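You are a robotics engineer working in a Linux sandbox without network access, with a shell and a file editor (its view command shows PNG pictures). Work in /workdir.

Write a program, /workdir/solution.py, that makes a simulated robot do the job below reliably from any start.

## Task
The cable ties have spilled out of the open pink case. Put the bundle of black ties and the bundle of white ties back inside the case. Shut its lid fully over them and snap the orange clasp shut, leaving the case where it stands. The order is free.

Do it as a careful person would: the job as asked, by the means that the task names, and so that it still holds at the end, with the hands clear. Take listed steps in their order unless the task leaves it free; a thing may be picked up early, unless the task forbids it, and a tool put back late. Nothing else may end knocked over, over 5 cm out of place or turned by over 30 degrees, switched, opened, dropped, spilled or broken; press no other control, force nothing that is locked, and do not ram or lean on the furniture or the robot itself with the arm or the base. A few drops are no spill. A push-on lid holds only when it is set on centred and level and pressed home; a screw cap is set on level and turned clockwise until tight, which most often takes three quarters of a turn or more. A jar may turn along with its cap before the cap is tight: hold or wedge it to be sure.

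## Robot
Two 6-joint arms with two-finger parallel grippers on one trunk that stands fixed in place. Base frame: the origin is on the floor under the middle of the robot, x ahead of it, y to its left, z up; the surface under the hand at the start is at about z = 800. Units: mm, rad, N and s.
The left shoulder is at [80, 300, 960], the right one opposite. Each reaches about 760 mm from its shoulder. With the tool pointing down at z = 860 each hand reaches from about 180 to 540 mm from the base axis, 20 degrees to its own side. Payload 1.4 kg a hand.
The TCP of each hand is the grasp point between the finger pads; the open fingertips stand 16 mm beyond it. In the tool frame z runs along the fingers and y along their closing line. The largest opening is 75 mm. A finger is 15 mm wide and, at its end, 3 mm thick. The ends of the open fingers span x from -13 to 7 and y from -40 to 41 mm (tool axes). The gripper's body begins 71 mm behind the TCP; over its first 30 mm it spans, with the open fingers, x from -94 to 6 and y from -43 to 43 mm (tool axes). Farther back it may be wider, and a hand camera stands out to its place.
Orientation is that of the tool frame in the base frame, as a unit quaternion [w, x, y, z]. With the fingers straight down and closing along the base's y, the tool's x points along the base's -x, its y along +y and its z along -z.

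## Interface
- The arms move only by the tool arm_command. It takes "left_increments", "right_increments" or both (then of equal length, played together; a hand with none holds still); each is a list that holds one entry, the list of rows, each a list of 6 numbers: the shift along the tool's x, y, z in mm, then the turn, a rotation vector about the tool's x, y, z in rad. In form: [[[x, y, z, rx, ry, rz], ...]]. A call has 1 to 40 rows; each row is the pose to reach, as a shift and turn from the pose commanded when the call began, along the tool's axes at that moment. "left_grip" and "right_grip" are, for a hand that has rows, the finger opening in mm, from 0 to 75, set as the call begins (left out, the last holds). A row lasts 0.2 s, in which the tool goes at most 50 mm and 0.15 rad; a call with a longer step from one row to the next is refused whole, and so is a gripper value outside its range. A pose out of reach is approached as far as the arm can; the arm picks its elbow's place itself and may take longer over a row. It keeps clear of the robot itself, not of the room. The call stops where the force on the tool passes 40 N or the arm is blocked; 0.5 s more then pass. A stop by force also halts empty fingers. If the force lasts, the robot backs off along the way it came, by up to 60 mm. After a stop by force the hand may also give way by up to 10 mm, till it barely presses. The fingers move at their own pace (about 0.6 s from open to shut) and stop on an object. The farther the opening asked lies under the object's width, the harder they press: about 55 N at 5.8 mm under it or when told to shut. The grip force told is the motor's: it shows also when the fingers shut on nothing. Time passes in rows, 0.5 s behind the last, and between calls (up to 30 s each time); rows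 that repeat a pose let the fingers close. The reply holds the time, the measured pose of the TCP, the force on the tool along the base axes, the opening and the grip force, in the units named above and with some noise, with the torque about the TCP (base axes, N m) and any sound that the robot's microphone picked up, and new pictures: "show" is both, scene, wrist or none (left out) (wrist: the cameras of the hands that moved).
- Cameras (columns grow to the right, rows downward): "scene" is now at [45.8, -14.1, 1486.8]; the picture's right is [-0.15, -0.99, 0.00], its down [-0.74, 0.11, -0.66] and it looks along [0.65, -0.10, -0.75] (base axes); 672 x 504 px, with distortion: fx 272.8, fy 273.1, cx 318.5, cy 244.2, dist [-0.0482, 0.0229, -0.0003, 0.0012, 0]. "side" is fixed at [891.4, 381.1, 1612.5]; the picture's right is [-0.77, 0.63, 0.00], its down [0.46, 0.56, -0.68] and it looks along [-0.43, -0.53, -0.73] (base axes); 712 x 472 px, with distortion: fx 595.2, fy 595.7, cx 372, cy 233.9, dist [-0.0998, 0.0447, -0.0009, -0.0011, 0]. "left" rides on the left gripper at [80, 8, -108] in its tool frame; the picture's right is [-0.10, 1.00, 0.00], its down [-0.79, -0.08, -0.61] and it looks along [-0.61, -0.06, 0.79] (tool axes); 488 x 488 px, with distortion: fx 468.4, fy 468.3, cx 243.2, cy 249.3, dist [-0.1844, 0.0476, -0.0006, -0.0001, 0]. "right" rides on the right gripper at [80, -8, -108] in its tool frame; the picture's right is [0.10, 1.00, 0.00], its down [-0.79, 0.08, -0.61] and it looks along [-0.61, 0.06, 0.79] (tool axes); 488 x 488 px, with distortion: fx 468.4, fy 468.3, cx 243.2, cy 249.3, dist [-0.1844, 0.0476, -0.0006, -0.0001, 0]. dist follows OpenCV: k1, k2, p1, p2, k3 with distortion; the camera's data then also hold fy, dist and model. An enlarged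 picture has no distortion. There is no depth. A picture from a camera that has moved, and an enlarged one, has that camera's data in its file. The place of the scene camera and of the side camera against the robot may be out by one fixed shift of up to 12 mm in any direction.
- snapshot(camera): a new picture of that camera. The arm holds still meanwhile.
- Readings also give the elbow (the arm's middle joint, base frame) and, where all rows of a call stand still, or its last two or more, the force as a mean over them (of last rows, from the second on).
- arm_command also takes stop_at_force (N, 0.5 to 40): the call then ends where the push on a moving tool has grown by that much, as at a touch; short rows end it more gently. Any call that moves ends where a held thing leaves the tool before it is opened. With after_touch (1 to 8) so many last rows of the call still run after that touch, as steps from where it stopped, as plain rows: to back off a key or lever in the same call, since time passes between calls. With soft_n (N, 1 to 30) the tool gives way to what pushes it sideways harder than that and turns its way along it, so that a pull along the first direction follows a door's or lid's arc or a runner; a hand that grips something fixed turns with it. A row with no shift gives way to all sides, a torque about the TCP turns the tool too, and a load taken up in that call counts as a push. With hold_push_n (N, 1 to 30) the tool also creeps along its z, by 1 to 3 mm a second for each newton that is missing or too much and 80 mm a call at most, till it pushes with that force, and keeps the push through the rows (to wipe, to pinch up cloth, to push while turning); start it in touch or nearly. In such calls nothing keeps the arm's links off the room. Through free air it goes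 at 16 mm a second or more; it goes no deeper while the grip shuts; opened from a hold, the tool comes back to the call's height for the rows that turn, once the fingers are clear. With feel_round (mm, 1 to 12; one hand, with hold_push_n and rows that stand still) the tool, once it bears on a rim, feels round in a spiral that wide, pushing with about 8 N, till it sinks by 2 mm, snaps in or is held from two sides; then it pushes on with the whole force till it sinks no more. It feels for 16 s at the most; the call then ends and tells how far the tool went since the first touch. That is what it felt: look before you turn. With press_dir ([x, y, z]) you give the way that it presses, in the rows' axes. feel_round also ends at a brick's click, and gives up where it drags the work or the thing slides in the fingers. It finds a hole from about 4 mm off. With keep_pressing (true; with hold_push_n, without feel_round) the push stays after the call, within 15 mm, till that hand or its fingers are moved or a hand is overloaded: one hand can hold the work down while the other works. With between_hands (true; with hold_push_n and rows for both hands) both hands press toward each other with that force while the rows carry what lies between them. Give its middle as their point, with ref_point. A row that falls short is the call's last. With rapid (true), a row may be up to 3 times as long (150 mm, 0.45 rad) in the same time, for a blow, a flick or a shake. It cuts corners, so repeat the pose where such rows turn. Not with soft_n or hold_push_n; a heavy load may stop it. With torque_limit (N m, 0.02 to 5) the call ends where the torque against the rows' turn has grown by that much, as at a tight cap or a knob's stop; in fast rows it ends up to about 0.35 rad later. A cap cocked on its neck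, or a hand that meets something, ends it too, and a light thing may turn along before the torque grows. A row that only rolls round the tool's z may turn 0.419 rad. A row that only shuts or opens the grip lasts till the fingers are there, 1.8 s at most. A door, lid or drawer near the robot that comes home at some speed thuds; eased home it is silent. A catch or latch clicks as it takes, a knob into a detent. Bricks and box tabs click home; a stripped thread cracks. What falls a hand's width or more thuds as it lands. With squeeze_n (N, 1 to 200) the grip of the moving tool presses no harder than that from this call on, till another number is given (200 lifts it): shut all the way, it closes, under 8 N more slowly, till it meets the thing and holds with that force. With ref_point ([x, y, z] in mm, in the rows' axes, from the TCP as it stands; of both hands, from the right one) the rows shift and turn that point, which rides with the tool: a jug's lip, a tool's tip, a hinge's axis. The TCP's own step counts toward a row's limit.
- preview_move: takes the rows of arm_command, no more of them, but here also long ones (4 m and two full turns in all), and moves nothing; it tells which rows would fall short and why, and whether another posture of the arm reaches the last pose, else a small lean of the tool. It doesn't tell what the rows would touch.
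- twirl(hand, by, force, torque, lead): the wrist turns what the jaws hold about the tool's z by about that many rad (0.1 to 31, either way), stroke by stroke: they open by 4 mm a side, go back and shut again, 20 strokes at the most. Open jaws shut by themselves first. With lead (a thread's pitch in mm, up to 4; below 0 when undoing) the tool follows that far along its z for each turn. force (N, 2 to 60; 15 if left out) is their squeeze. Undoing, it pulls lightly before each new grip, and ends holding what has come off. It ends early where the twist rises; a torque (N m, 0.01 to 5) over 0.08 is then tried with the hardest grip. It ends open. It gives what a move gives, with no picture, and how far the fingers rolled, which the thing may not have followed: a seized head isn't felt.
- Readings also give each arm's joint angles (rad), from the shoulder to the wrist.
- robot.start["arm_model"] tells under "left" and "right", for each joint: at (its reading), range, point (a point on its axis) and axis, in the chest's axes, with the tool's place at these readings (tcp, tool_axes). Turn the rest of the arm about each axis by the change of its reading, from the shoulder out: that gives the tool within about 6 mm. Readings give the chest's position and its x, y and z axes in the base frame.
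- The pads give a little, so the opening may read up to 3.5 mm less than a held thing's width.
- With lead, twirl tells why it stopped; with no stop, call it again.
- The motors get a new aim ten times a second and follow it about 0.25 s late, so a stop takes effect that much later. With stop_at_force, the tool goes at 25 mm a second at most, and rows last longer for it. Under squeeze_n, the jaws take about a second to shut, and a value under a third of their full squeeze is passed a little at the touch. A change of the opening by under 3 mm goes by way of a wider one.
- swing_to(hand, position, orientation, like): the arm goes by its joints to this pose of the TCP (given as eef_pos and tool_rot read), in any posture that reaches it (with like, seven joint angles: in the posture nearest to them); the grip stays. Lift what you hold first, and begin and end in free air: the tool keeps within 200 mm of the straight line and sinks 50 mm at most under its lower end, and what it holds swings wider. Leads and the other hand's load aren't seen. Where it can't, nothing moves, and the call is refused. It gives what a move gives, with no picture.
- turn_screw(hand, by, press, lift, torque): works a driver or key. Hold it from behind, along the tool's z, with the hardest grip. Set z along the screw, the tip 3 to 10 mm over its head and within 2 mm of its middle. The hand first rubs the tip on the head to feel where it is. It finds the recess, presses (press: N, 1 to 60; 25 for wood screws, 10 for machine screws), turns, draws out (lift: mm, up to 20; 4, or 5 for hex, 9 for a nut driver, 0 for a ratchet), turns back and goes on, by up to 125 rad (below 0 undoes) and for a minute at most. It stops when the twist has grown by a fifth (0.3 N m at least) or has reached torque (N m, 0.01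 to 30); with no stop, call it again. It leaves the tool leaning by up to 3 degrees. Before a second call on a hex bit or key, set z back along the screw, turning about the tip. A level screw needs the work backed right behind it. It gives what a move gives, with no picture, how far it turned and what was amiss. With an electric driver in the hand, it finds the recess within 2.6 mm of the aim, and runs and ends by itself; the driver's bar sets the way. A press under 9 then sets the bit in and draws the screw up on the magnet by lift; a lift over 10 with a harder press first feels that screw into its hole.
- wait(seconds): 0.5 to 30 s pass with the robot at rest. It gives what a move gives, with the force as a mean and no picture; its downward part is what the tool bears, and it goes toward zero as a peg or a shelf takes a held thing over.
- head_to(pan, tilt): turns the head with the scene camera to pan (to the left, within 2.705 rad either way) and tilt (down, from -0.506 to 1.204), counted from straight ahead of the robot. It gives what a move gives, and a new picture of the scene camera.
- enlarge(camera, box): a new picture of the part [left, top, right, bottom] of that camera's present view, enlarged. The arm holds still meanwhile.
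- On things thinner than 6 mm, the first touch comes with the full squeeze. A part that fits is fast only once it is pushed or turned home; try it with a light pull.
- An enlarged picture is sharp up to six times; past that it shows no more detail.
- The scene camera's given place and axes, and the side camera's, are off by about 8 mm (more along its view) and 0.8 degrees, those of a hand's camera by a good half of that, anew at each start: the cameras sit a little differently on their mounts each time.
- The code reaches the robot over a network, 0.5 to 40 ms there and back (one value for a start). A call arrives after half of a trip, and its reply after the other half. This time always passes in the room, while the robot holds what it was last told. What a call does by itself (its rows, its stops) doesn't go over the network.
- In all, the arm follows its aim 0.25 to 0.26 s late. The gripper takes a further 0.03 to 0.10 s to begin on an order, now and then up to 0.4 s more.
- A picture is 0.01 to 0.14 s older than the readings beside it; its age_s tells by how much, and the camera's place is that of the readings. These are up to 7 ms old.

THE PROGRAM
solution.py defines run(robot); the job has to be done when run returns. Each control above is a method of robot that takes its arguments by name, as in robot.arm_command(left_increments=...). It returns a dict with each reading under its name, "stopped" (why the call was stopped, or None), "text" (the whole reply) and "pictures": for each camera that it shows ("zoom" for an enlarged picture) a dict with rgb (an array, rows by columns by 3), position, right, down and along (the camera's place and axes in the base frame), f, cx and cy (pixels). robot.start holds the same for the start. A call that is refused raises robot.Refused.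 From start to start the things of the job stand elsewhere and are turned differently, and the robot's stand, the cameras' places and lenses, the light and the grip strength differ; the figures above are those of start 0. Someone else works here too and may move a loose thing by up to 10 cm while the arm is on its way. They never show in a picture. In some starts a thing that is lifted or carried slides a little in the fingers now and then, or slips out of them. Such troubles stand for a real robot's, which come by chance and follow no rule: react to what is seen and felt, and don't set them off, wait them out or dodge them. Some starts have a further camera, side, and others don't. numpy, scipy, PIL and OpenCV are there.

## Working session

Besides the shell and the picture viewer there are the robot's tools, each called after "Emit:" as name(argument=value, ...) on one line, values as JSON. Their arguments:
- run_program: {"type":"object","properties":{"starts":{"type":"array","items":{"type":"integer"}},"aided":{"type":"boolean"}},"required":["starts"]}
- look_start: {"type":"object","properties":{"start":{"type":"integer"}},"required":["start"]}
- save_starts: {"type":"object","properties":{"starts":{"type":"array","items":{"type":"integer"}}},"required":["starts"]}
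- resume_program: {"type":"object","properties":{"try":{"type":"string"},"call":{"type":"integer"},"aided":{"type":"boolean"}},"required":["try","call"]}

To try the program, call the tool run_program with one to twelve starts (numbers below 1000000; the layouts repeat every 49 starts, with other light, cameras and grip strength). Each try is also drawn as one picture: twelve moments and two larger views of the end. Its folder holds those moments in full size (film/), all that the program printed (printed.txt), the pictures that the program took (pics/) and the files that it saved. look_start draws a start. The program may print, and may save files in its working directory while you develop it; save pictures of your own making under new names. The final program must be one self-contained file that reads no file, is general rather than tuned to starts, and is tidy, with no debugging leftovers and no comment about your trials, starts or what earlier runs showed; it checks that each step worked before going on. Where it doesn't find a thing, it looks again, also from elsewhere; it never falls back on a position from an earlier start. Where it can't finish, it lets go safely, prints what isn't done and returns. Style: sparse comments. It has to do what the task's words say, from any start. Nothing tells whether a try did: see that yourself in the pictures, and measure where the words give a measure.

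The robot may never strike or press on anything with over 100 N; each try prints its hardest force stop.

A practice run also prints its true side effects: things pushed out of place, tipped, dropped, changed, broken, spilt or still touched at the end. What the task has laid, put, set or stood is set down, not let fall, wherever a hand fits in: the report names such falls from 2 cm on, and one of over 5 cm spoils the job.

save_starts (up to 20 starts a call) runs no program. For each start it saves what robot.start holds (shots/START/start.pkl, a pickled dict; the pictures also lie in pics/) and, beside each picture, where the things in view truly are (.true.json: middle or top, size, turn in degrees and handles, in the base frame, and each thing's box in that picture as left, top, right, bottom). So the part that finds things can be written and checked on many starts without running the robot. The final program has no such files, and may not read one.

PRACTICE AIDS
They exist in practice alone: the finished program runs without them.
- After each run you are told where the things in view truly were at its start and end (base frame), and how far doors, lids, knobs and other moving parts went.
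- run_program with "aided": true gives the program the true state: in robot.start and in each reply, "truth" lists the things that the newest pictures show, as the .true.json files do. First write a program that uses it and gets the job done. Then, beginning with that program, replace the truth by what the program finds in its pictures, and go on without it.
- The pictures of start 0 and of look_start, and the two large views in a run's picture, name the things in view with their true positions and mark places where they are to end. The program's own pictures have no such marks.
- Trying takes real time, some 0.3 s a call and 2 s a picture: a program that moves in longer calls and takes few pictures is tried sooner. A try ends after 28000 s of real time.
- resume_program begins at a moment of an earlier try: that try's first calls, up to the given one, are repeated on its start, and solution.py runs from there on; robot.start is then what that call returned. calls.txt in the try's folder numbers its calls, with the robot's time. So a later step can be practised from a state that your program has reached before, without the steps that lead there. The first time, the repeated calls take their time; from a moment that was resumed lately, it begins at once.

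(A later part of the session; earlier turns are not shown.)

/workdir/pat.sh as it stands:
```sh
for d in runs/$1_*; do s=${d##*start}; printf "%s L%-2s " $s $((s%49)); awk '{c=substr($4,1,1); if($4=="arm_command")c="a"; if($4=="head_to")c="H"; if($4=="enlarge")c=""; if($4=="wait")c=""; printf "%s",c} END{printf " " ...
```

Emit:
run_program(starts=[244,245,246,248,249,250,251,252,253,254,255,256])

```text
start 244: the program ran to its end; ended at 235 s after 109 calls; force stops 0; side effects: none; picture: runs/062_start244/film.png
truly, at the start (base frame, mm): black cable tie bundle middle [361.0, 199.0, 806.0], turned -130.0 degrees; pink case middle [504.0, -1.0, 818.0], turned 178.0 degrees; white cable tie bundle middle [695.0, 114.0, 806.0], turned 66.0 degrees; pink case lid middle [500.0, -83.0, 889.0], turned to 110.0 degrees (shut 0.0, open 110.0); orange case clasp middle [392.0, 3.0, 815.0], turned to 70.0 degrees (shut 0.0, open 70.0); green pen middle [392.0, 348.0, 804.0], turned -110.0 degrees; wound stator middle [470.0, -329.0, 824.0], turned 178.0 degrees; wound stator middle [514.0, -330.0, 861.0], turned -92.0 degrees; wound stator middle [425.0, -422.0, 824.0], turned 179.0 degrees; wound stator middle [469.0, -421.0, 861.0], turned -88.0 degrees; wound stator middle [558.0, -329.0, 898.0], turned 179.0 degrees; wound stator middle [513.0, -422.0, 898.0], turned -180.0 degrees; wound stator middle [558.0, -330.0, 824.0], turned -89.0 degrees; wound stator middle [513.0, -422.0, 824.0], turned 179.0 degrees; wound stator middle [557.0, -423.0, 861.0], turned 178.0 degrees; wound stator middle [557.0, -421.0, 935.0], turned 179.0 degrees
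truly, at the end (base frame, mm): black cable tie bundle middle [508.0, 12.0, 810.0], turned 179.0 degrees; pink case middle [510.0, -5.0, 818.0], turned 177.0 degrees; white cable tie bundle middle [517.0, -32.0, 810.0], turned 2.0 degrees; pink case lid middle [509.0, -4.0, 841.0], turned to -0.0 degrees (shut 0.0, open 110.0); orange case clasp middle [406.0, 0.0, 829.0], turned to 0.0 degrees (shut 0.0, open 70.0); wound stator middle [429.0, -514.0, 861.0], turned 179.0 degrees; wound stator middle [472.0, -513.0, 898.0], turned 179.0 degrees; wound stator middle [385.0, -514.0, 824.0], turned -88.0 degrees; wound stator middle [469.0, -421.0, 861.0], turned -88.0 degrees; wound stator middle [425.0, -422.0, 824.0], turned 179.0 degrees; wound stator middle [516.0, -515.0, 935.0], turned 178.0 degrees; green pen middle [392.0, 348.0, 804.0], turned -110.0 degrees; wound stator middle [513.0, -422.0, 898.0], turned -180.0 degrees; wound stator middle [414.0, -605.0, 861.0], turned -179.0 degrees; wound stator middle [458.0, -606.0, 898.0], turned 180.0 degrees; wound stator middle [370.0, -607.0, 824.0], turned 179.0 degrees
truly, parts that move: pink case lid turns from 0 (shut) to 110 (open) degrees: 110 at the start, -0 to 110 on the way, -0 at the end; orange case clasp turns from 0 (shut) to 70 (open) degrees: 70 at the start, 0 to 70 on the way, 0 at the end; black-grip vice lever turns from 0 (shut) to 100 (open) degrees: 0 at the start, 0 to 0 on the way, 0 at the end

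start 245: the program ran to its end; ended at 332 s after 150 calls; force stops 0; side effects: none; picture: runs/062_start245/film.png
truly, at the start (base frame, mm): black cable tie bundle middle [351.0, -72.0, 806.0], turned -103.0 degrees; pink case middle [621.0, -216.0, 818.0], turned -49.0 degrees; white cable tie bundle middle [589.0, -25.0, 806.0], turned -6.0 degrees; pink case lid middle [684.0, -162.0, 889.0], turned to 110.0 degrees (shut 0.0, open 110.0); orange case clasp middle [695.0, -301.0, 815.0], turned to 70.0 degrees (shut 0.0, open 70.0); wound stator middle [420.0, -379.0, 824.0], turned 178.0 degrees; wound stator middle [464.0, -380.0, 861.0], turned -92.0 degrees; wound stator middle [508.0, -379.0, 898.0], turned 179.0 degrees; wound stator middle [508.0, -380.0, 824.0], turned -89.0 degrees; wound stator middle [419.0, -471.0, 861.0], turned -88.0 degrees; wound stator middle [552.0, -379.0, 861.0], turned 179.0 degrees; wound stator middle [552.0, -381.0, 935.0], turned 180.0 degrees; green pen middle [342.0, 140.0, 804.0], turned -110.0 degrees; wound stator middle [375.0, -472.0, 824.0], turned 179.0 degrees; wound stator middle [463.0, -472.0, 898.0], turned -180.0 degrees; wound stator middle [463.0, -472.0, 824.0], turned 179.0 degrees
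truly, at the end (base frame, mm): black cable tie bundle middle [632.0, -203.0, 810.0], turned 134.0 degrees; pink case middle [613.0, -215.0, 818.0], turned -48.0 degrees; white cable tie bundle middle [600.0, -227.0, 810.0], turned -46.0 degrees; pink case lid middle [614.0, -216.0, 841.0], turned to -0.0 degrees (shut 0.0, open 110.0); orange case clasp middle [683.0, -293.0, 829.0], turned to 0.0 degrees (shut 0.0, open 70.0); wound stator middle [419.0, -471.0, 861.0], turned -88.0 degrees; wound stator middle [422.0, -563.0, 898.0], turned 179.0 degrees; wound stator middle [463.0, -472.0, 898.0], turned -180.0 degrees; wound stator middle [379.0, -564.0, 861.0], turned 179.0 degrees; wound stator middle [375.0, -472.0, 824.0], turned 179.0 degrees; wound stator middle [466.0, -565.0, 935.0], turned 178.0 degrees; slotted stator middle [372.0, 550.0, 836.0], turned -149.0 degrees; wound stator middle [335.0, -564.0, 824.0], turned -88.0 degrees; wound stator middle [507.0, -471.0, 935.0], turned 179.0 degrees; wound stator middle [509.0, -564.0, 972.0], turned 180.0 degrees; wound stator middle [464.0, -380.0, 861.0], turned -92.0 degrees
truly, parts that move: pink case lid turns from 0 (shut) to 110 (open) degrees: 110 at the start, -0 to 110 on the way, -0 at the end; orange case clasp turns from 0 (shut) to 70 (open) degrees: 70 at the start, 0 to 70 on the way, 0 at the end; black-grip vice lever turns from 0 (shut) to 100 (open) degrees: 0 at the start, 0 to 0 on the way, 0 at the end; black-grip vice jaw slides from -14 (shut) to 2 (open) mm: -0 at the start, -0 to -0 on the way, -0 at the end

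start 246: the program ran to its end; ended at 313 s after 134 calls; force stops 0; side effects: none; picture: runs/062_start246/film.png
truly, at the start (base frame, mm): black cable tie bundle middle [377.0, 193.0, 806.0], turned -59.0 degrees; pink case middle [583.0, 24.0, 818.0], turned -28.0 degrees; white cable tie bundle middle [591.0, 147.0, 806.0], turned 3.0 degrees; pink case lid middle [622.0, 97.0, 889.0], turned to 110.0 degrees (shut 0.0, open 110.0); orange case clasp middle [682.0, -29.0, 815.0], turned to 70.0 degrees (shut 0.0, open 70.0); wound stator middle [420.0, -329.0, 824.0], turned 178.0 degrees; wound stator middle [464.0, -330.0, 861.0], turned -92.0 degrees; green pen middle [342.0, 343.0, 804.0], turned -110.0 degrees; wound stator middle [508.0, -329.0, 898.0], turned 179.0 degrees; wound stator middle [419.0, -421.0, 861.0], turned -88.0 degrees; wound stator middle [508.0, -330.0, 824.0], turned -89.0 degrees; wound stator middle [375.0, -422.0, 824.0], turned 179.0 degrees; wound stator middle [463.0, -422.0, 898.0], turned -180.0 degrees; wound stator middle [463.0, -422.0, 824.0], turned 179.0 degrees; wound stator middle [552.0, -329.0, 861.0], turned 179.0 degrees; wound stator middle [552.0, -331.0, 935.0], turned 180.0 degrees
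truly, at the end (base frame, mm): black cable tie bundle middle [595.0, 42.0, 810.0], turned 153.0 degrees; pink case middle [584.0, 25.0, 818.0], turned -27.0 degrees; white cable tie bundle middle [570.0, 8.0, 810.0], turned -25.0 degrees; pink case lid middle [584.0, 24.0, 841.0], turned to -0.0 degrees (shut 0.0, open 110.0); orange case clasp middle [677.0, -23.0, 829.0], turned to 0.9 degrees (shut 0.0, open 70.0); wound stator middle [422.0, -513.0, 898.0], turned 179.0 degrees; wound stator middle [379.0, -514.0, 861.0], turned 179.0 degrees; wound stator middle [466.0, -515.0, 935.0], turned 178.0 degrees; wound stator middle [419.0, -421.0, 861.0], turned -88.0 degrees; wound stator middle [463.0, -422.0, 898.0], turned -180.0 degrees; wound stator middle [335.0, -514.0, 824.0], turned -88.0 degrees; wound stator middle [375.0, -422.0, 824.0], turned 179.0 degrees; wound stator middle [507.0, -421.0, 935.0], turned 179.0 degrees; wound stator middle [509.0, -514.0, 972.0], turned 180.0 degrees; wound stator middle [408.0, -606.0, 898.0], turned 180.0 degrees; green pen middle [342.0, 343.0, 804.0], turned -110.0 degrees
truly, parts that move: pink case lid turns from 0 (shut) to 110 (open) degrees: 110 at the start, -0 to 110 on the way, -0 at the end; orange case clasp turns from 0 (shut) to 70 (open) degrees: 70 at the start, 0.9 to 70 on the way, 0.9 at the end; black-grip vice lever turns from 0 (shut) to 100 (open) degrees: 0 at the start, 0 to 0 on the way, 0 at the end

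start 248: the program ran to its end; ended at 246 s after 106 calls; force stops 0; side effects: none; picture: runs/062_start248/film.png
truly, at the start (base frame, mm): black cable tie bundle middle [388.0, 84.0, 806.0], turned -75.0 degrees; pink case middle [406.0, -106.0, 818.0], turned -25.0 degrees; white cable tie bundle middle [693.0, 112.0, 806.0], turned 30.0 degrees; pink case lid middle [442.0, -31.0, 889.0], turned to 110.0 degrees (shut 0.0, open 110.0); orange case clasp middle [508.0, -153.0, 815.0], turned to 70.0 degrees (shut 0.0, open 70.0); wound stator middle [370.0, -379.0, 824.0], turned 178.0 degrees; wound stator middle [414.0, -380.0, 861.0], turned -92.0 degrees; green pen middle [292.0, 331.0, 804.0], turned -110.0 degrees; tally book middle [544.0, 297.0, 804.0], turned -172.0 degrees; wound stator middle [458.0, -379.0, 898.0], turned 179.0 degrees; wound stator middle [458.0, -380.0, 824.0], turned -89.0 degrees; wound stator middle [325.0, -472.0, 824.0], turned 179.0 degrees; wound stator middle [369.0, -471.0, 861.0], turned -88.0 degrees; wound stator middle [413.0, -472.0, 898.0], turned -180.0 degrees; wound stator middle [413.0, -472.0, 824.0], turned 179.0 degrees; wound stator middle [502.0, -379.0, 861.0], turned 179.0 degrees
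truly, at the end (base frame, mm): black cable tie bundle middle [425.0, -92.0, 810.0], turned 156.0 degrees; pink case middle [405.0, -106.0, 818.0], turned -25.0 degrees; white cable tie bundle middle [396.0, -126.0, 810.0], turned -29.0 degrees; pink case lid middle [406.0, -107.0, 841.0], turned to -0.0 degrees (shut 0.0, open 110.0); orange case clasp middle [500.0, -150.0, 829.0], turned to 0.0 degrees (shut 0.0, open 70.0); wound stator middle [413.0, -472.0, 898.0], turned -180.0 degrees; wound stator middle [369.0, -471.0, 861.0], turned -88.0 degrees; wound stator middle [457.0, -471.0, 935.0], turned 179.0 degrees; wound stator middle [372.0, -563.0, 898.0], turned 179.0 degrees; wound stator middle [416.0, -565.0, 935.0], turned 178.0 degrees; wound stator middle [325.0, -472.0, 824.0], turned 179.0 degrees; wound stator middle [329.0, -564.0, 861.0], turned 179.0 degrees; wound stator middle [459.0, -564.0, 972.0], turned 180.0 degrees; wound stator middle [414.0, -380.0, 861.0], turned -92.0 degrees; wound stator middle [501.0, -471.0, 972.0], turned 179.0 degrees; wound stator middle [458.0, -379.0, 898.0], turned 179.0 degrees
truly, parts that move: pink case lid turns from 0 (shut) to 110 (open) degrees: 110 at the start, -0 to 110 on the way, -0 at the end; orange case clasp turns from 0 (shut) to 70 (open) degrees: 70 at the start, 0 to 70 on the way, 0 at the end; black-grip vice lever turns from 0 (shut) to 100 (open) degrees: 0 at the start, 0 to 0 on the way, 0 at the end

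start 249: the program ran to its end; ended at 247 s after 120 calls; force stops 0; side effects: none; picture: runs/062_start249/film.png
truly, at the start (base frame, mm): black cable tie bundle middle [414.0, 81.0, 806.0], turned 67.0 degrees; pink case middle [576.0, -12.0, 818.0], turned 169.0 degrees; white cable tie bundle middle [574.0, 127.0, 806.0], turned -38.0 degrees; pink case lid middle [560.0, -93.0, 889.0], turned to 110.0 degrees (shut 0.0, open 110.0); orange case clasp middle [466.0, 9.0, 815.0], turned to 70.0 degrees (shut 0.0, open 70.0); green pen middle [342.0, 317.0, 804.0], turned -110.0 degrees; wound stator middle [420.0, -379.0, 824.0], turned 178.0 degrees; wound stator middle [464.0, -380.0, 861.0], turned -92.0 degrees; wound stator middle [508.0, -379.0, 898.0], turned 179.0 degrees; wound stator middle [508.0, -380.0, 824.0], turned -89.0 degrees; wound stator middle [552.0, -379.0, 861.0], turned 179.0 degrees; wound stator middle [419.0, -471.0, 861.0], turned -88.0 degrees; wound stator middle [552.0, -381.0, 935.0], turned 180.0 degrees; wound stator middle [375.0, -472.0, 824.0], turned 179.0 degrees; wound stator middle [463.0, -472.0, 898.0], turned -180.0 degrees; wound stator middle [463.0, -472.0, 824.0], turned 179.0 degrees
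truly, at the end (base frame, mm): black cable tie bundle middle [587.0, 11.0, 810.0], turned -7.0 degrees; pink case middle [582.0, -11.0, 818.0], turned 169.0 degrees; white cable tie bundle middle [580.0, -38.0, 810.0], turned -10.0 degrees; pink case lid middle [581.0, -11.0, 841.0], turned to -0.0 degrees (shut 0.0, open 110.0); orange case clasp middle [479.0, 9.0, 829.0], turned to 1.5 degrees (shut 0.0, open 70.0); wound stator middle [419.0, -471.0, 861.0], turned -88.0 degrees; wound stator middle [463.0, -472.0, 898.0], turned -180.0 degrees; wound stator middle [422.0, -563.0, 898.0], turned 179.0 degrees; wound stator middle [375.0, -472.0, 824.0], turned 179.0 degrees; wound stator middle [379.0, -564.0, 861.0], turned 179.0 degrees; wound stator middle [466.0, -565.0, 935.0], turned 178.0 degrees; slotted stator middle [372.0, 550.0, 836.0], turned -149.0 degrees; wound stator middle [507.0, -471.0, 935.0], turned 179.0 degrees; wound stator middle [335.0, -564.0, 824.0], turned -88.0 degrees; wound stator middle [464.0, -380.0, 861.0], turned -92.0 degrees; wound stator middle [420.0, -379.0, 824.0], turned 178.0 degrees
truly, parts that move: pink case lid turns from 0 (shut) to 110 (open) degrees: 110 at the start, -0 to 110 on the way, -0 at the end; orange case clasp turns from 0 (shut) to 70 (open) degrees: 70 at the start, 1.5 to 70 on the way, 1.5 at the end; black-grip vice lever turns from 0 (shut) to 100 (open) degrees: 0 at the start, 0 to 0 on the way, 0 at the end; black-grip vice jaw slides from -14 (shut) to 2 (open) mm: -0 at the start, -0 to -0 on the way, -0 at the end

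start 250: the program ran to its end; ended at 313 s after 144 calls; force stops 0; side effects: none; picture: runs/062_start250/film.png
truly, at the start (base frame, mm): black cable tie bundle middle [423.0, 109.0, 806.0], turned 158.0 degrees; pink case middle [590.0, -187.0, 818.0], turned -114.0 degrees; white cable tie bundle middle [687.0, 56.0, 806.0], turned 178.0 degrees; pink case lid middle [665.0, -221.0, 889.0], turned to 110.0 degrees (shut 0.0, open 110.0); orange case clasp middle [544.0, -290.0, 815.0], turned to 70.0 degrees (shut 0.0, open 70.0); green pen middle [380.0, 242.0, 804.0], turned -110.0 degrees; wound stator middle [420.0, -379.0, 824.0], turned 178.0 degrees; wound stator middle [464.0, -380.0, 861.0], turned -92.0 degrees; wound stator middle [508.0, -379.0, 898.0], turned 179.0 degrees; wound stator middle [508.0, -380.0, 824.0], turned -89.0 degrees; wound stator middle [419.0, -471.0, 861.0], turned -88.0 degrees; wound stator middle [552.0, -379.0, 861.0], turned 179.0 degrees; wound stator middle [552.0, -381.0, 935.0], turned 180.0 degrees; wound stator middle [375.0, -472.0, 824.0], turned 179.0 degrees; wound stator middle [463.0, -472.0, 898.0], turned -180.0 degrees; wound stator middle [463.0, -472.0, 824.0], turned 179.0 degrees
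truly, at the end (base frame, mm): black cable tie bundle middle [585.0, -170.0, 810.0], turned -114.0 degrees; pink case middle [597.0, -178.0, 818.0], turned -111.0 degrees; white cable tie bundle middle [628.0, -182.0, 810.0], turned 76.0 degrees; pink case lid middle [596.0, -178.0, 841.0], turned to -0.0 degrees (shut 0.0, open 110.0); orange case clasp middle [559.0, -275.0, 829.0], turned to 0.0 degrees (shut 0.0, open 70.0); wound stator middle [419.0, -471.0, 861.0], turned -88.0 degrees; wound stator middle [422.0, -563.0, 898.0], turned 179.0 degrees; wound stator middle [463.0, -472.0, 898.0], turned -180.0 degrees; wound stator middle [379.0, -564.0, 861.0], turned 179.0 degrees; wound stator middle [375.0, -472.0, 824.0], turned 179.0 degrees; wound stator middle [466.0, -565.0, 935.0], turned 178.0 degrees; wound stator middle [507.0, -471.0, 935.0], turned 179.0 degrees; slotted stator middle [372.0, 550.0, 836.0], turned -149.0 degrees; wound stator middle [335.0, -564.0, 824.0], turned -88.0 degrees; wound stator middle [509.0, -564.0, 972.0], turned 180.0 degrees; wound stator middle [464.0, -380.0, 861.0], turned -92.0 degrees
truly, parts that move: pink case lid turns from 0 (shut) to 110 (open) degrees: 110 at the start, -0 to 110 on the way, -0 at the end; orange case clasp turns from 0 (shut) to 70 (open) degrees: 70 at the start, 0 to 70 on the way, 0 at the end; black-grip vice lever turns from 0 (shut) to 100 (open) degrees: 0 at the start, 0 to 0 on the way, 0 at the end

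start 251: the program ran to its end; ended at 234 s after 108 calls; force stops 0; side effects: none; picture: runs/062_start251/film.png
truly, at the start (base frame, mm): black cable tie bundle middle [263.0, -50.0, 806.0], turned 90.0 degrees; pink case middle [468.0, -166.0, 818.0], turned 78.0 degrees; white cable tie bundle middle [620.0, 9.0, 806.0], turned -19.0 degrees; pink case lid middle [387.0, -148.0, 889.0], turned to 110.0 degrees (shut 0.0, open 110.0); orange case clasp middle [492.0, -56.0, 815.0], turned to 70.0 degrees (shut 0.0, open 70.0); wound stator middle [325.0, -422.0, 824.0], turned 179.0 degrees; wound stator middle [369.0, -421.0, 861.0], turned -88.0 degrees; wound stator middle [370.0, -329.0, 824.0], turned 178.0 degrees; wound stator middle [413.0, -422.0, 898.0], turned -180.0 degrees; wound stator middle [414.0, -330.0, 861.0], turned -92.0 degrees; wound stator middle [413.0, -422.0, 824.0], turned 179.0 degrees; wound stator middle [329.0, -514.0, 861.0], turned 179.0 degrees; wound stator middle [285.0, -514.0, 824.0], turned -88.0 degrees; wound stator middle [372.0, -513.0, 898.0], turned 179.0 degrees; wound stator middle [372.0, -513.0, 824.0], turned -89.0 degrees; wound stator middle [458.0, -329.0, 898.0], turned 179.0 degrees
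truly, at the end (base frame, mm): black cable tie bundle middle [451.0, -165.0, 810.0], turned 77.0 degrees; pink case middle [468.0, -167.0, 818.0], turned 77.0 degrees; white cable tie bundle middle [486.0, -173.0, 810.0], turned -103.0 degrees; pink case lid middle [469.0, -166.0, 841.0], turned to -0.0 degrees (shut 0.0, open 110.0); orange case clasp middle [490.0, -65.0, 829.0], turned to 0.0 degrees (shut 0.0, open 70.0); wound stator middle [372.0, -513.0, 898.0], turned 179.0 degrees; wound stator middle [416.0, -515.0, 935.0], turned 178.0 degrees; wound stator middle [413.0, -422.0, 898.0], turned -180.0 degrees; wound stator middle [329.0, -514.0, 861.0], turned 179.0 degrees; wound stator middle [459.0, -514.0, 972.0], turned 180.0 degrees; wound stator middle [369.0, -421.0, 861.0], turned -88.0 degrees; wound stator middle [457.0, -421.0, 935.0], turned 179.0 degrees; wound stator middle [325.0, -422.0, 824.0], turned 179.0 degrees; wound stator middle [285.0, -514.0, 824.0], turned -88.0 degrees; wound stator middle [402.0, -606.0, 935.0], turned -90.0 degrees; wound stator middle [501.0, -421.0, 972.0], turned 179.0 degrees
truly, parts that move: pink case lid turns from 0 (shut) to 110 (open) degrees: 110 at the start, -0 to 110 on the way, -0 at the end; orange case clasp turns from 0 (shut) to 70 (open) degrees: 70 at the start, 0 to 70 on the way, 0 at the end; black-grip vice lever turns from 0 (shut) to 100 (open) degrees: 0 at the start, 0 to 0 on the way, 0 at the end; black-grip vice jaw slides from -14 (shut) to 2 (open) mm: -0 at the start, -0 to -0 on the way, -0 at the end

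start 252: the program ran to its end; ended at 263 s after 124 calls; force stops 0; side effects: none; picture: runs/062_start252/film.png
truly, at the start (base frame, mm): black cable tie bundle middle [366.0, 132.0, 806.0], turned 10.0 degrees; pink case middle [510.0, -26.0, 818.0], turned 173.0 degrees; white cable tie bundle middle [723.0, 48.0, 806.0], turned 153.0 degrees; pink case lid middle [499.0, -108.0, 889.0], turned to 110.0 degrees (shut 0.0, open 110.0); orange case clasp middle [398.0, -13.0, 815.0], turned to 70.0 degrees (shut 0.0, open 70.0); wound stator middle [375.0, -322.0, 824.0], turned 179.0 degrees; green pen middle [342.0, 292.0, 804.0], turned -110.0 degrees; wound stator middle [419.0, -321.0, 861.0], turned -88.0 degrees; wound stator middle [335.0, -414.0, 824.0], turned -88.0 degrees; wound stator middle [379.0, -414.0, 861.0], turned 179.0 degrees; wound stator middle [420.0, -229.0, 824.0], turned 178.0 degrees; wound stator middle [463.0, -322.0, 898.0], turned -180.0 degrees; wound stator middle [422.0, -413.0, 898.0], turned 179.0 degrees; wound stator middle [463.0, -322.0, 824.0], turned 179.0 degrees; wound stator middle [464.0, -230.0, 861.0], turned -92.0 degrees; wound stator middle [466.0, -415.0, 935.0], turned 178.0 degrees
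truly, at the end (base frame, mm): black cable tie bundle middle [511.0, -50.0, 810.0], turned -8.0 degrees; pink case middle [512.0, -25.0, 818.0], turned 173.0 degrees; white cable tie bundle middle [515.0, -10.0, 810.0], turned 175.0 degrees; pink case lid middle [512.0, -24.0, 841.0], turned to -0.0 degrees (shut 0.0, open 110.0); orange case clasp middle [409.0, -12.0, 829.0], turned to 0.0 degrees (shut 0.0, open 70.0); wound stator middle [408.0, -506.0, 898.0], turned 180.0 degrees; wound stator middle [422.0, -413.0, 898.0], turned 179.0 degrees; wound stator middle [379.0, -414.0, 861.0], turned 179.0 degrees; wound stator middle [364.0, -505.0, 861.0], turned -179.0 degrees; wound stator middle [452.0, -506.0, 935.0], turned -90.0 degrees; wound stator middle [466.0, -415.0, 935.0], turned 178.0 degrees; wound stator middle [335.0, -414.0, 824.0], turned -88.0 degrees; wound stator middle [320.0, -507.0, 824.0], turned 179.0 degrees; wound stator middle [496.0, -507.0, 972.0], turned -90.0 degrees; wound stator middle [509.0, -414.0, 972.0], turned 180.0 degrees; wound stator middle [419.0, -321.0, 861.0], turned -88.0 degrees
truly, parts that move: pink case lid turns from 0 (shut) to 110 (open) degrees: 110 at the start, -0 to 110 on the way, -0 at the end; orange case clasp turns from 0 (shut) to 70 (open) degrees: 70 at the start, 0 to 70 on the way, 0 at the end; black-grip vice lever turns from 0 (shut) to 100 (open) degrees: 0 at the start, 0 to 0 on the way, 0 at the end

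start 253: the program ran to its end; ended at 219 s after 105 calls; force stops 0; side effects: none; picture: runs/062_start253/film.png
truly, at the start (base frame, mm): black cable tie bundle middle [302.0, 59.0, 806.0], turned 74.0 degrees; pink case middle [509.0, -42.0, 818.0], turned -154.0 degrees; white cable tie bundle middle [532.0, 119.0, 806.0], turned 3.0 degrees; pink case lid middle [545.0, -116.0, 889.0], turned to 110.0 degrees (shut 0.0, open 110.0); orange case clasp middle [408.0, -92.0, 815.0], turned to 70.0 degrees (shut 0.0, open 70.0); wound stator middle [420.0, -329.0, 824.0], turned 178.0 degrees; wound stator middle [464.0, -330.0, 861.0], turned -92.0 degrees; wound stator middle [508.0, -329.0, 898.0], turned 179.0 degrees; wound stator middle [419.0, -421.0, 861.0], turned -88.0 degrees; wound stator middle [508.0, -330.0, 824.0], turned -89.0 degrees; green pen middle [291.0, 292.0, 804.0], turned -110.0 degrees; wound stator middle [375.0, -422.0, 824.0], turned 179.0 degrees; wound stator middle [463.0, -422.0, 898.0], turned -180.0 degrees; wound stator middle [463.0, -422.0, 824.0], turned 179.0 degrees; wound stator middle [552.0, -329.0, 861.0], turned 179.0 degrees; wound stator middle [552.0, -331.0, 935.0], turned 180.0 degrees
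truly, at the end (base frame, mm): black cable tie bundle middle [516.0, -59.0, 810.0], turned 27.0 degrees; pink case middle [510.0, -41.0, 818.0], turned -153.0 degrees; white cable tie bundle middle [500.0, -25.0, 810.0], turned 27.0 degrees; pink case lid middle [509.0, -41.0, 841.0], turned to -0.0 degrees (shut 0.0, open 110.0); orange case clasp middle [416.0, -88.0, 829.0], turned to 0.0 degrees (shut 0.0, open 70.0); wound stator middle [422.0, -513.0, 898.0], turned 179.0 degrees; wound stator middle [379.0, -514.0, 861.0], turned 179.0 degrees; wound stator middle [466.0, -515.0, 935.0], turned 178.0 degrees; wound stator middle [419.0, -421.0, 861.0], turned -88.0 degrees; wound stator middle [463.0, -422.0, 898.0], turned -180.0 degrees; wound stator middle [335.0, -514.0, 824.0], turned -88.0 degrees; wound stator middle [375.0, -422.0, 824.0], turned 179.0 degrees; wound stator middle [507.0, -421.0, 935.0], turned 179.0 degrees; wound stator middle [509.0, -514.0, 972.0], turned 180.0 degrees; wound stator middle [408.0, -606.0, 898.0], turned 180.0 degrees; wound stator middle [364.0, -605.0, 861.0], turned -179.0 degrees
truly, parts that move: pink case lid turns from 0 (shut) to 110 (open) degrees: 110 at the start, -0 to 110 on the way, -0 at the end; orange case clasp turns from 0 (shut) to 70 (open) degrees: 70 at the start, 0 to 70 on the way, 0 at the end; black-grip vice lever turns from 0 (shut) to 100 (open) degrees: 0 at the start, 0 to 0 on the way, 0 at the end

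start 254: the program ran to its end; ended at 220 s after 115 calls; force stops 0; side effects: none; picture: runs/062_start254/film.png
truly, at the start (base frame, mm): black cable tie bundle middle [462.0, 54.0, 806.0], turned -125.0 degrees; pink case middle [625.0, -76.0, 818.0], turned -117.0 degrees; white cable tie bundle middle [585.0, 124.0, 806.0], turned -86.0 degrees; pink case lid middle [698.0, -115.0, 889.0], turned to 110.0 degrees (shut 0.0, open 110.0); orange case clasp middle [574.0, -176.0, 815.0], turned to 70.0 degrees (shut 0.0, open 70.0); wound stator middle [420.0, -329.0, 824.0], turned 178.0 degrees; wound stator middle [464.0, -330.0, 861.0], turned -92.0 degrees; wound stator middle [508.0, -329.0, 898.0], turned 179.0 degrees; green pen middle [342.0, 356.0, 804.0], turned -110.0 degrees; wound stator middle [419.0, -421.0, 861.0], turned -88.0 degrees; wound stator middle [508.0, -330.0, 824.0], turned -89.0 degrees; wound stator middle [463.0, -422.0, 898.0], turned -180.0 degrees; wound stator middle [375.0, -422.0, 824.0], turned 179.0 degrees; wound stator middle [463.0, -422.0, 824.0], turned 179.0 degrees; wound stator middle [552.0, -329.0, 861.0], turned 179.0 degrees; wound stator middle [552.0, -331.0, 935.0], turned 180.0 degrees
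truly, at the end (base frame, mm): black cable tie bundle middle [652.0, -91.0, 810.0], turned -115.0 degrees; pink case middle [628.0, -72.0, 818.0], turned -117.0 degrees; white cable tie bundle middle [614.0, -61.0, 810.0], turned -116.0 degrees; pink case lid middle [627.0, -72.0, 841.0], turned to -0.0 degrees (shut 0.0, open 110.0); orange case clasp middle [581.0, -164.0, 829.0], turned to 0.0 degrees (shut 0.0, open 70.0); wound stator middle [422.0, -513.0, 898.0], turned 179.0 degrees; wound stator middle [379.0, -514.0, 861.0], turned 179.0 degrees; wound stator middle [466.0, -515.0, 935.0], turned 178.0 degrees; wound stator middle [419.0, -421.0, 861.0], turned -88.0 degrees; wound stator middle [463.0, -422.0, 898.0], turned -180.0 degrees; wound stator middle [335.0, -514.0, 824.0], turned -88.0 degrees; wound stator middle [375.0, -422.0, 824.0], turned 179.0 degrees; wound stator middle [509.0, -514.0, 972.0], turned 180.0 degrees; wound stator middle [507.0, -421.0, 935.0], turned 179.0 degrees; wound stator middle [408.0, -606.0, 898.0], turned 180.0 degrees; green pen middle [342.0, 356.0, 804.0], turned -110.0 degrees
truly, parts that move: pink case lid turns from 0 (shut) to 110 (open) degrees: 110 at the start, -0 to 110 on the way, -0 at the end; orange case clasp turns from 0 (shut) to 70 (open) degrees: 70 at the start, 0 to 70 on the way, 0 at the end; black-grip vice lever turns from 0 (shut) to 100 (open) degrees: 0 at the start, 0 to 0 on the way, 0 at the end; black-grip vice jaw slides from -14 (shut) to 2 (open) mm: -0 at the start, -0 to -0 on the way, -0 at the end

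start 255: the program ran to its end; ended at 276 s after 121 calls; force stops 0; side effects: none; picture: runs/062_start255/film.png
truly, at the start (base frame, mm): black cable tie bundle middle [365.0, 11.0, 806.0], turned -138.0 degrees; pink case middle [713.0, -153.0, 818.0], turned 168.0 degrees; white cable tie bundle middle [617.0, -15.0, 806.0], turned 34.0 degrees; pink case lid middle [695.0, -234.0, 889.0], turned to 110.0 degrees (shut 0.0, open 110.0); orange case clasp middle [603.0, -129.0, 815.0], turned to 70.0 degrees (shut 0.0, open 70.0); wound stator middle [470.0, -379.0, 824.0], turned 178.0 degrees; green pen middle [392.0, 188.0, 804.0], turned -110.0 degrees; wound stator middle [514.0, -380.0, 861.0], turned -92.0 degrees; wound stator middle [558.0, -379.0, 898.0], turned 179.0 degrees; wound stator middle [425.0, -472.0, 824.0], turned 179.0 degrees; wound stator middle [469.0, -471.0, 861.0], turned -88.0 degrees; wound stator middle [558.0, -380.0, 824.0], turned -89.0 degrees; wound stator middle [513.0, -472.0, 898.0], turned -180.0 degrees; wound stator middle [513.0, -472.0, 824.0], turned 179.0 degrees; wound stator middle [602.0, -379.0, 861.0], turned 179.0 degrees; wound stator middle [602.0, -381.0, 935.0], turned 180.0 degrees
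truly, at the end (base frame, mm): black cable tie bundle middle [734.0, -132.0, 810.0], turned 167.0 degrees; pink case middle [729.0, -151.0, 818.0], turned 168.0 degrees; white cable tie bundle middle [725.0, -174.0, 810.0], turned -2.0 degrees; pink case lid middle [728.0, -150.0, 841.0], turned to -0.0 degrees (shut 0.0, open 110.0); orange case clasp middle [627.0, -128.0, 829.0], turned to 0.0 degrees (shut 0.0, open 70.0); wound stator middle [469.0, -471.0, 861.0], turned -88.0 degrees; wound stator middle [425.0, -472.0, 824.0], turned 179.0 degrees; wound stator middle [429.0, -564.0, 861.0], turned 179.0 degrees; wound stator middle [472.0, -563.0, 898.0], turned 179.0 degrees; wound stator middle [513.0, -472.0, 898.0], turned -180.0 degrees; wound stator middle [385.0, -564.0, 824.0], turned -88.0 degrees; slotted stator middle [422.0, 550.0, 836.0], turned -149.0 degrees; wound stator middle [516.0, -565.0, 935.0], turned 178.0 degrees; wound stator middle [470.0, -379.0, 824.0], turned 178.0 degrees; wound stator middle [557.0, -471.0, 935.0], turned 179.0 degrees; wound stator middle [514.0, -380.0, 861.0], turned -92.0 degrees
truly, parts that move: pink case lid turns from 0 (shut) to 110 (open) degrees: 110 at the start, -0 to 110 on the way, -0 at the end; orange case clasp turns from 0 (shut) to 70 (open) degrees: 70 at the start, 0 to 70 on the way, 0 at the end; black-grip vice lever turns from 0 (shut) to 100 (open) degrees: 0 at the start, 0 to 0 on the way, 0 at the end

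start 256: the program ran to its end; ended at 221 s after 106 calls; force stops 0; side effects: none; picture: runs/062_start256/film.png
truly, at the start (base frame, mm): black cable tie bundle middle [394.0, 136.0, 806.0], turned 37.0 degrees; pink case middle [449.0, -87.0, 818.0], turned -157.0 degrees; white cable tie bundle middle [636.0, 41.0, 806.0], turned -77.0 degrees; pink case lid middle [481.0, -163.0, 889.0], turned to 110.0 degrees (shut 0.0, open 110.0); orange case clasp middle [346.0, -131.0, 815.0], turned to 70.0 degrees (shut 0.0, open 70.0); wound stator middle [420.0, -329.0, 824.0], turned 178.0 degrees; wound stator middle [464.0, -330.0, 861.0], turned -92.0 degrees; green pen middle [342.0, 337.0, 804.0], turned -110.0 degrees; wound stator middle [508.0, -329.0, 898.0], turned 179.0 degrees; wound stator middle [419.0, -421.0, 861.0], turned -88.0 degrees; wound stator middle [508.0, -330.0, 824.0], turned -89.0 degrees; wound stator middle [375.0, -422.0, 824.0], turned 179.0 degrees; wound stator middle [463.0, -422.0, 898.0], turned -180.0 degrees; wound stator middle [463.0, -422.0, 824.0], turned 179.0 degrees; wound stator middle [552.0, -329.0, 861.0], turned 179.0 degrees; wound stator middle [507.0, -423.0, 861.0], turned 178.0 degrees
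truly, at the end (base frame, mm): black cable tie bundle middle [438.0, -72.0, 810.0], turned 23.0 degrees; pink case middle [451.0, -87.0, 818.0], turned -157.0 degrees; white cable tie bundle middle [460.0, -110.0, 810.0], turned 22.0 degrees; pink case lid middle [450.0, -86.0, 841.0], turned to -0.0 degrees (shut 0.0, open 110.0); orange case clasp middle [355.0, -128.0, 829.0], turned to 0.0 degrees (shut 0.0, open 70.0); wound stator middle [422.0, -513.0, 898.0], turned 179.0 degrees; wound stator middle [379.0, -514.0, 861.0], turned 179.0 degrees; wound stator middle [466.0, -515.0, 935.0], turned 178.0 degrees; wound stator middle [419.0, -421.0, 861.0], turned -88.0 degrees; wound stator middle [463.0, -422.0, 898.0], turned -180.0 degrees; wound stator middle [335.0, -514.0, 824.0], turned -88.0 degrees; wound stator middle [375.0, -422.0, 824.0], turned 179.0 degrees; wound stator middle [509.0, -514.0, 972.0], turned 180.0 degrees; wound stator middle [408.0, -606.0, 898.0], turned 180.0 degrees; wound stator middle [507.0, -421.0, 935.0], turned 179.0 degrees; wound stator middle [364.0, -605.0, 861.0], turned -179.0 degrees
truly, parts that move: pink case lid turns from 0 (shut) to 110 (open) degrees: 110 at the start, -0 to 110 on the way, -0 at the end; orange case clasp turns from 0 (shut) to 70 (open) degrees: 70 at the start, 0 to 70 on the way, 0 at the end; black-grip vice lever turns from 0 (shut) to 100 (open) degrees: 0 at the start, 0 to 0 on the way, 0 at the end
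```

View /workdir/runs/062_start249/film.png

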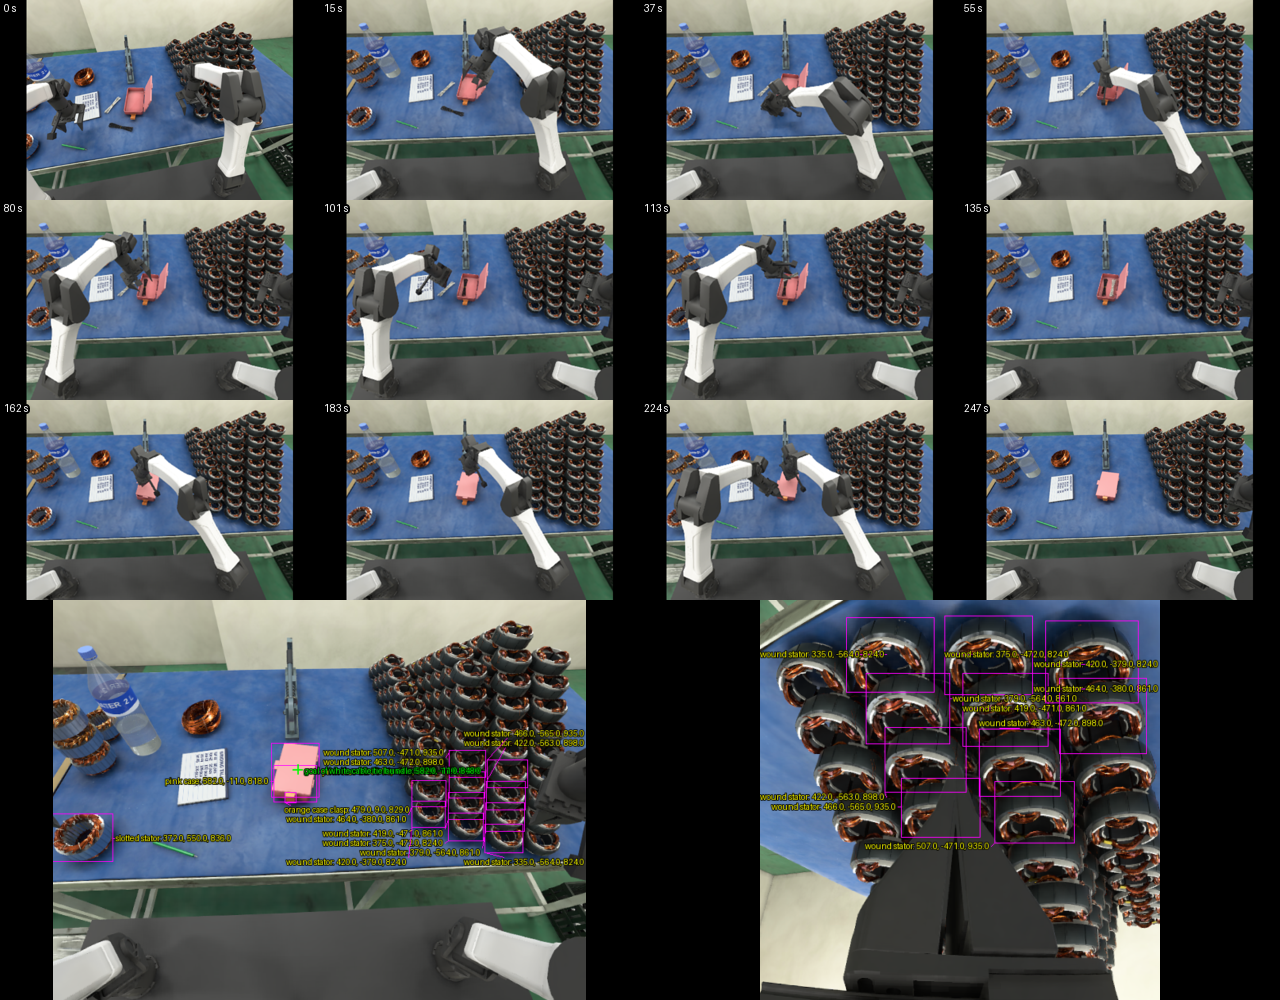

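```bash
cd /workdir && bash pat.sh 062; cmp solution.py old/final4.py
```

```text
244 L48 2H1s1s1s1s7s1s5s2s1s1s1s73s1s72s1H7H71s6s3H 
245 L0  2H1s1s1s1s73s1s71s1s1s6s1s71s1H7H71H7H1s1s73s7s71s3H7H 
246 L1  2H1s1s1s1s7s1s72s1H1s1s2s1s1s1s71H1s1s7s1s71s1H7H7s7s3H 
248 L3  2H1s1s1s1s7s1s5s2s1s1s1s7s1s72s1H7H71s6s3H 
249 L4  2H1s1s1s1s72s1s72s2s1s1s1s71s1s73s1H7H6s6s6s3H 
250 L5  2H1s1s1s1s6s1s71s2s1s1s1s71s1s7s1H7H72s72s71s73s72s3H 
251 L6  2H1s1s1s1s71s1s72s1s1s71s1s6s1H7H1s1s7s7s3H 
252 L7  2H1s1s1s1s6s1s72s2s1s1s1s2H1s1s7s1s7s1H7H5s7s7s3H 
253 L8  2H1s1s1s1s7s1s6s1s1s7s1s72s1H7H1s1s7s6s3H 
254 L9  2H1s1s1s1s72s1s72s1s1s73s1s71s1H7H1s1s72s7s3H 
255 L10 2H1s1s1s1s7s1s72s1s1s6s1s72s1H7H1s1s73s6s72s3H 
256 L11 2H1s1s1s1s6s1s5s2s1s1s1s6s1s73s1H7H6s72s3H 
```

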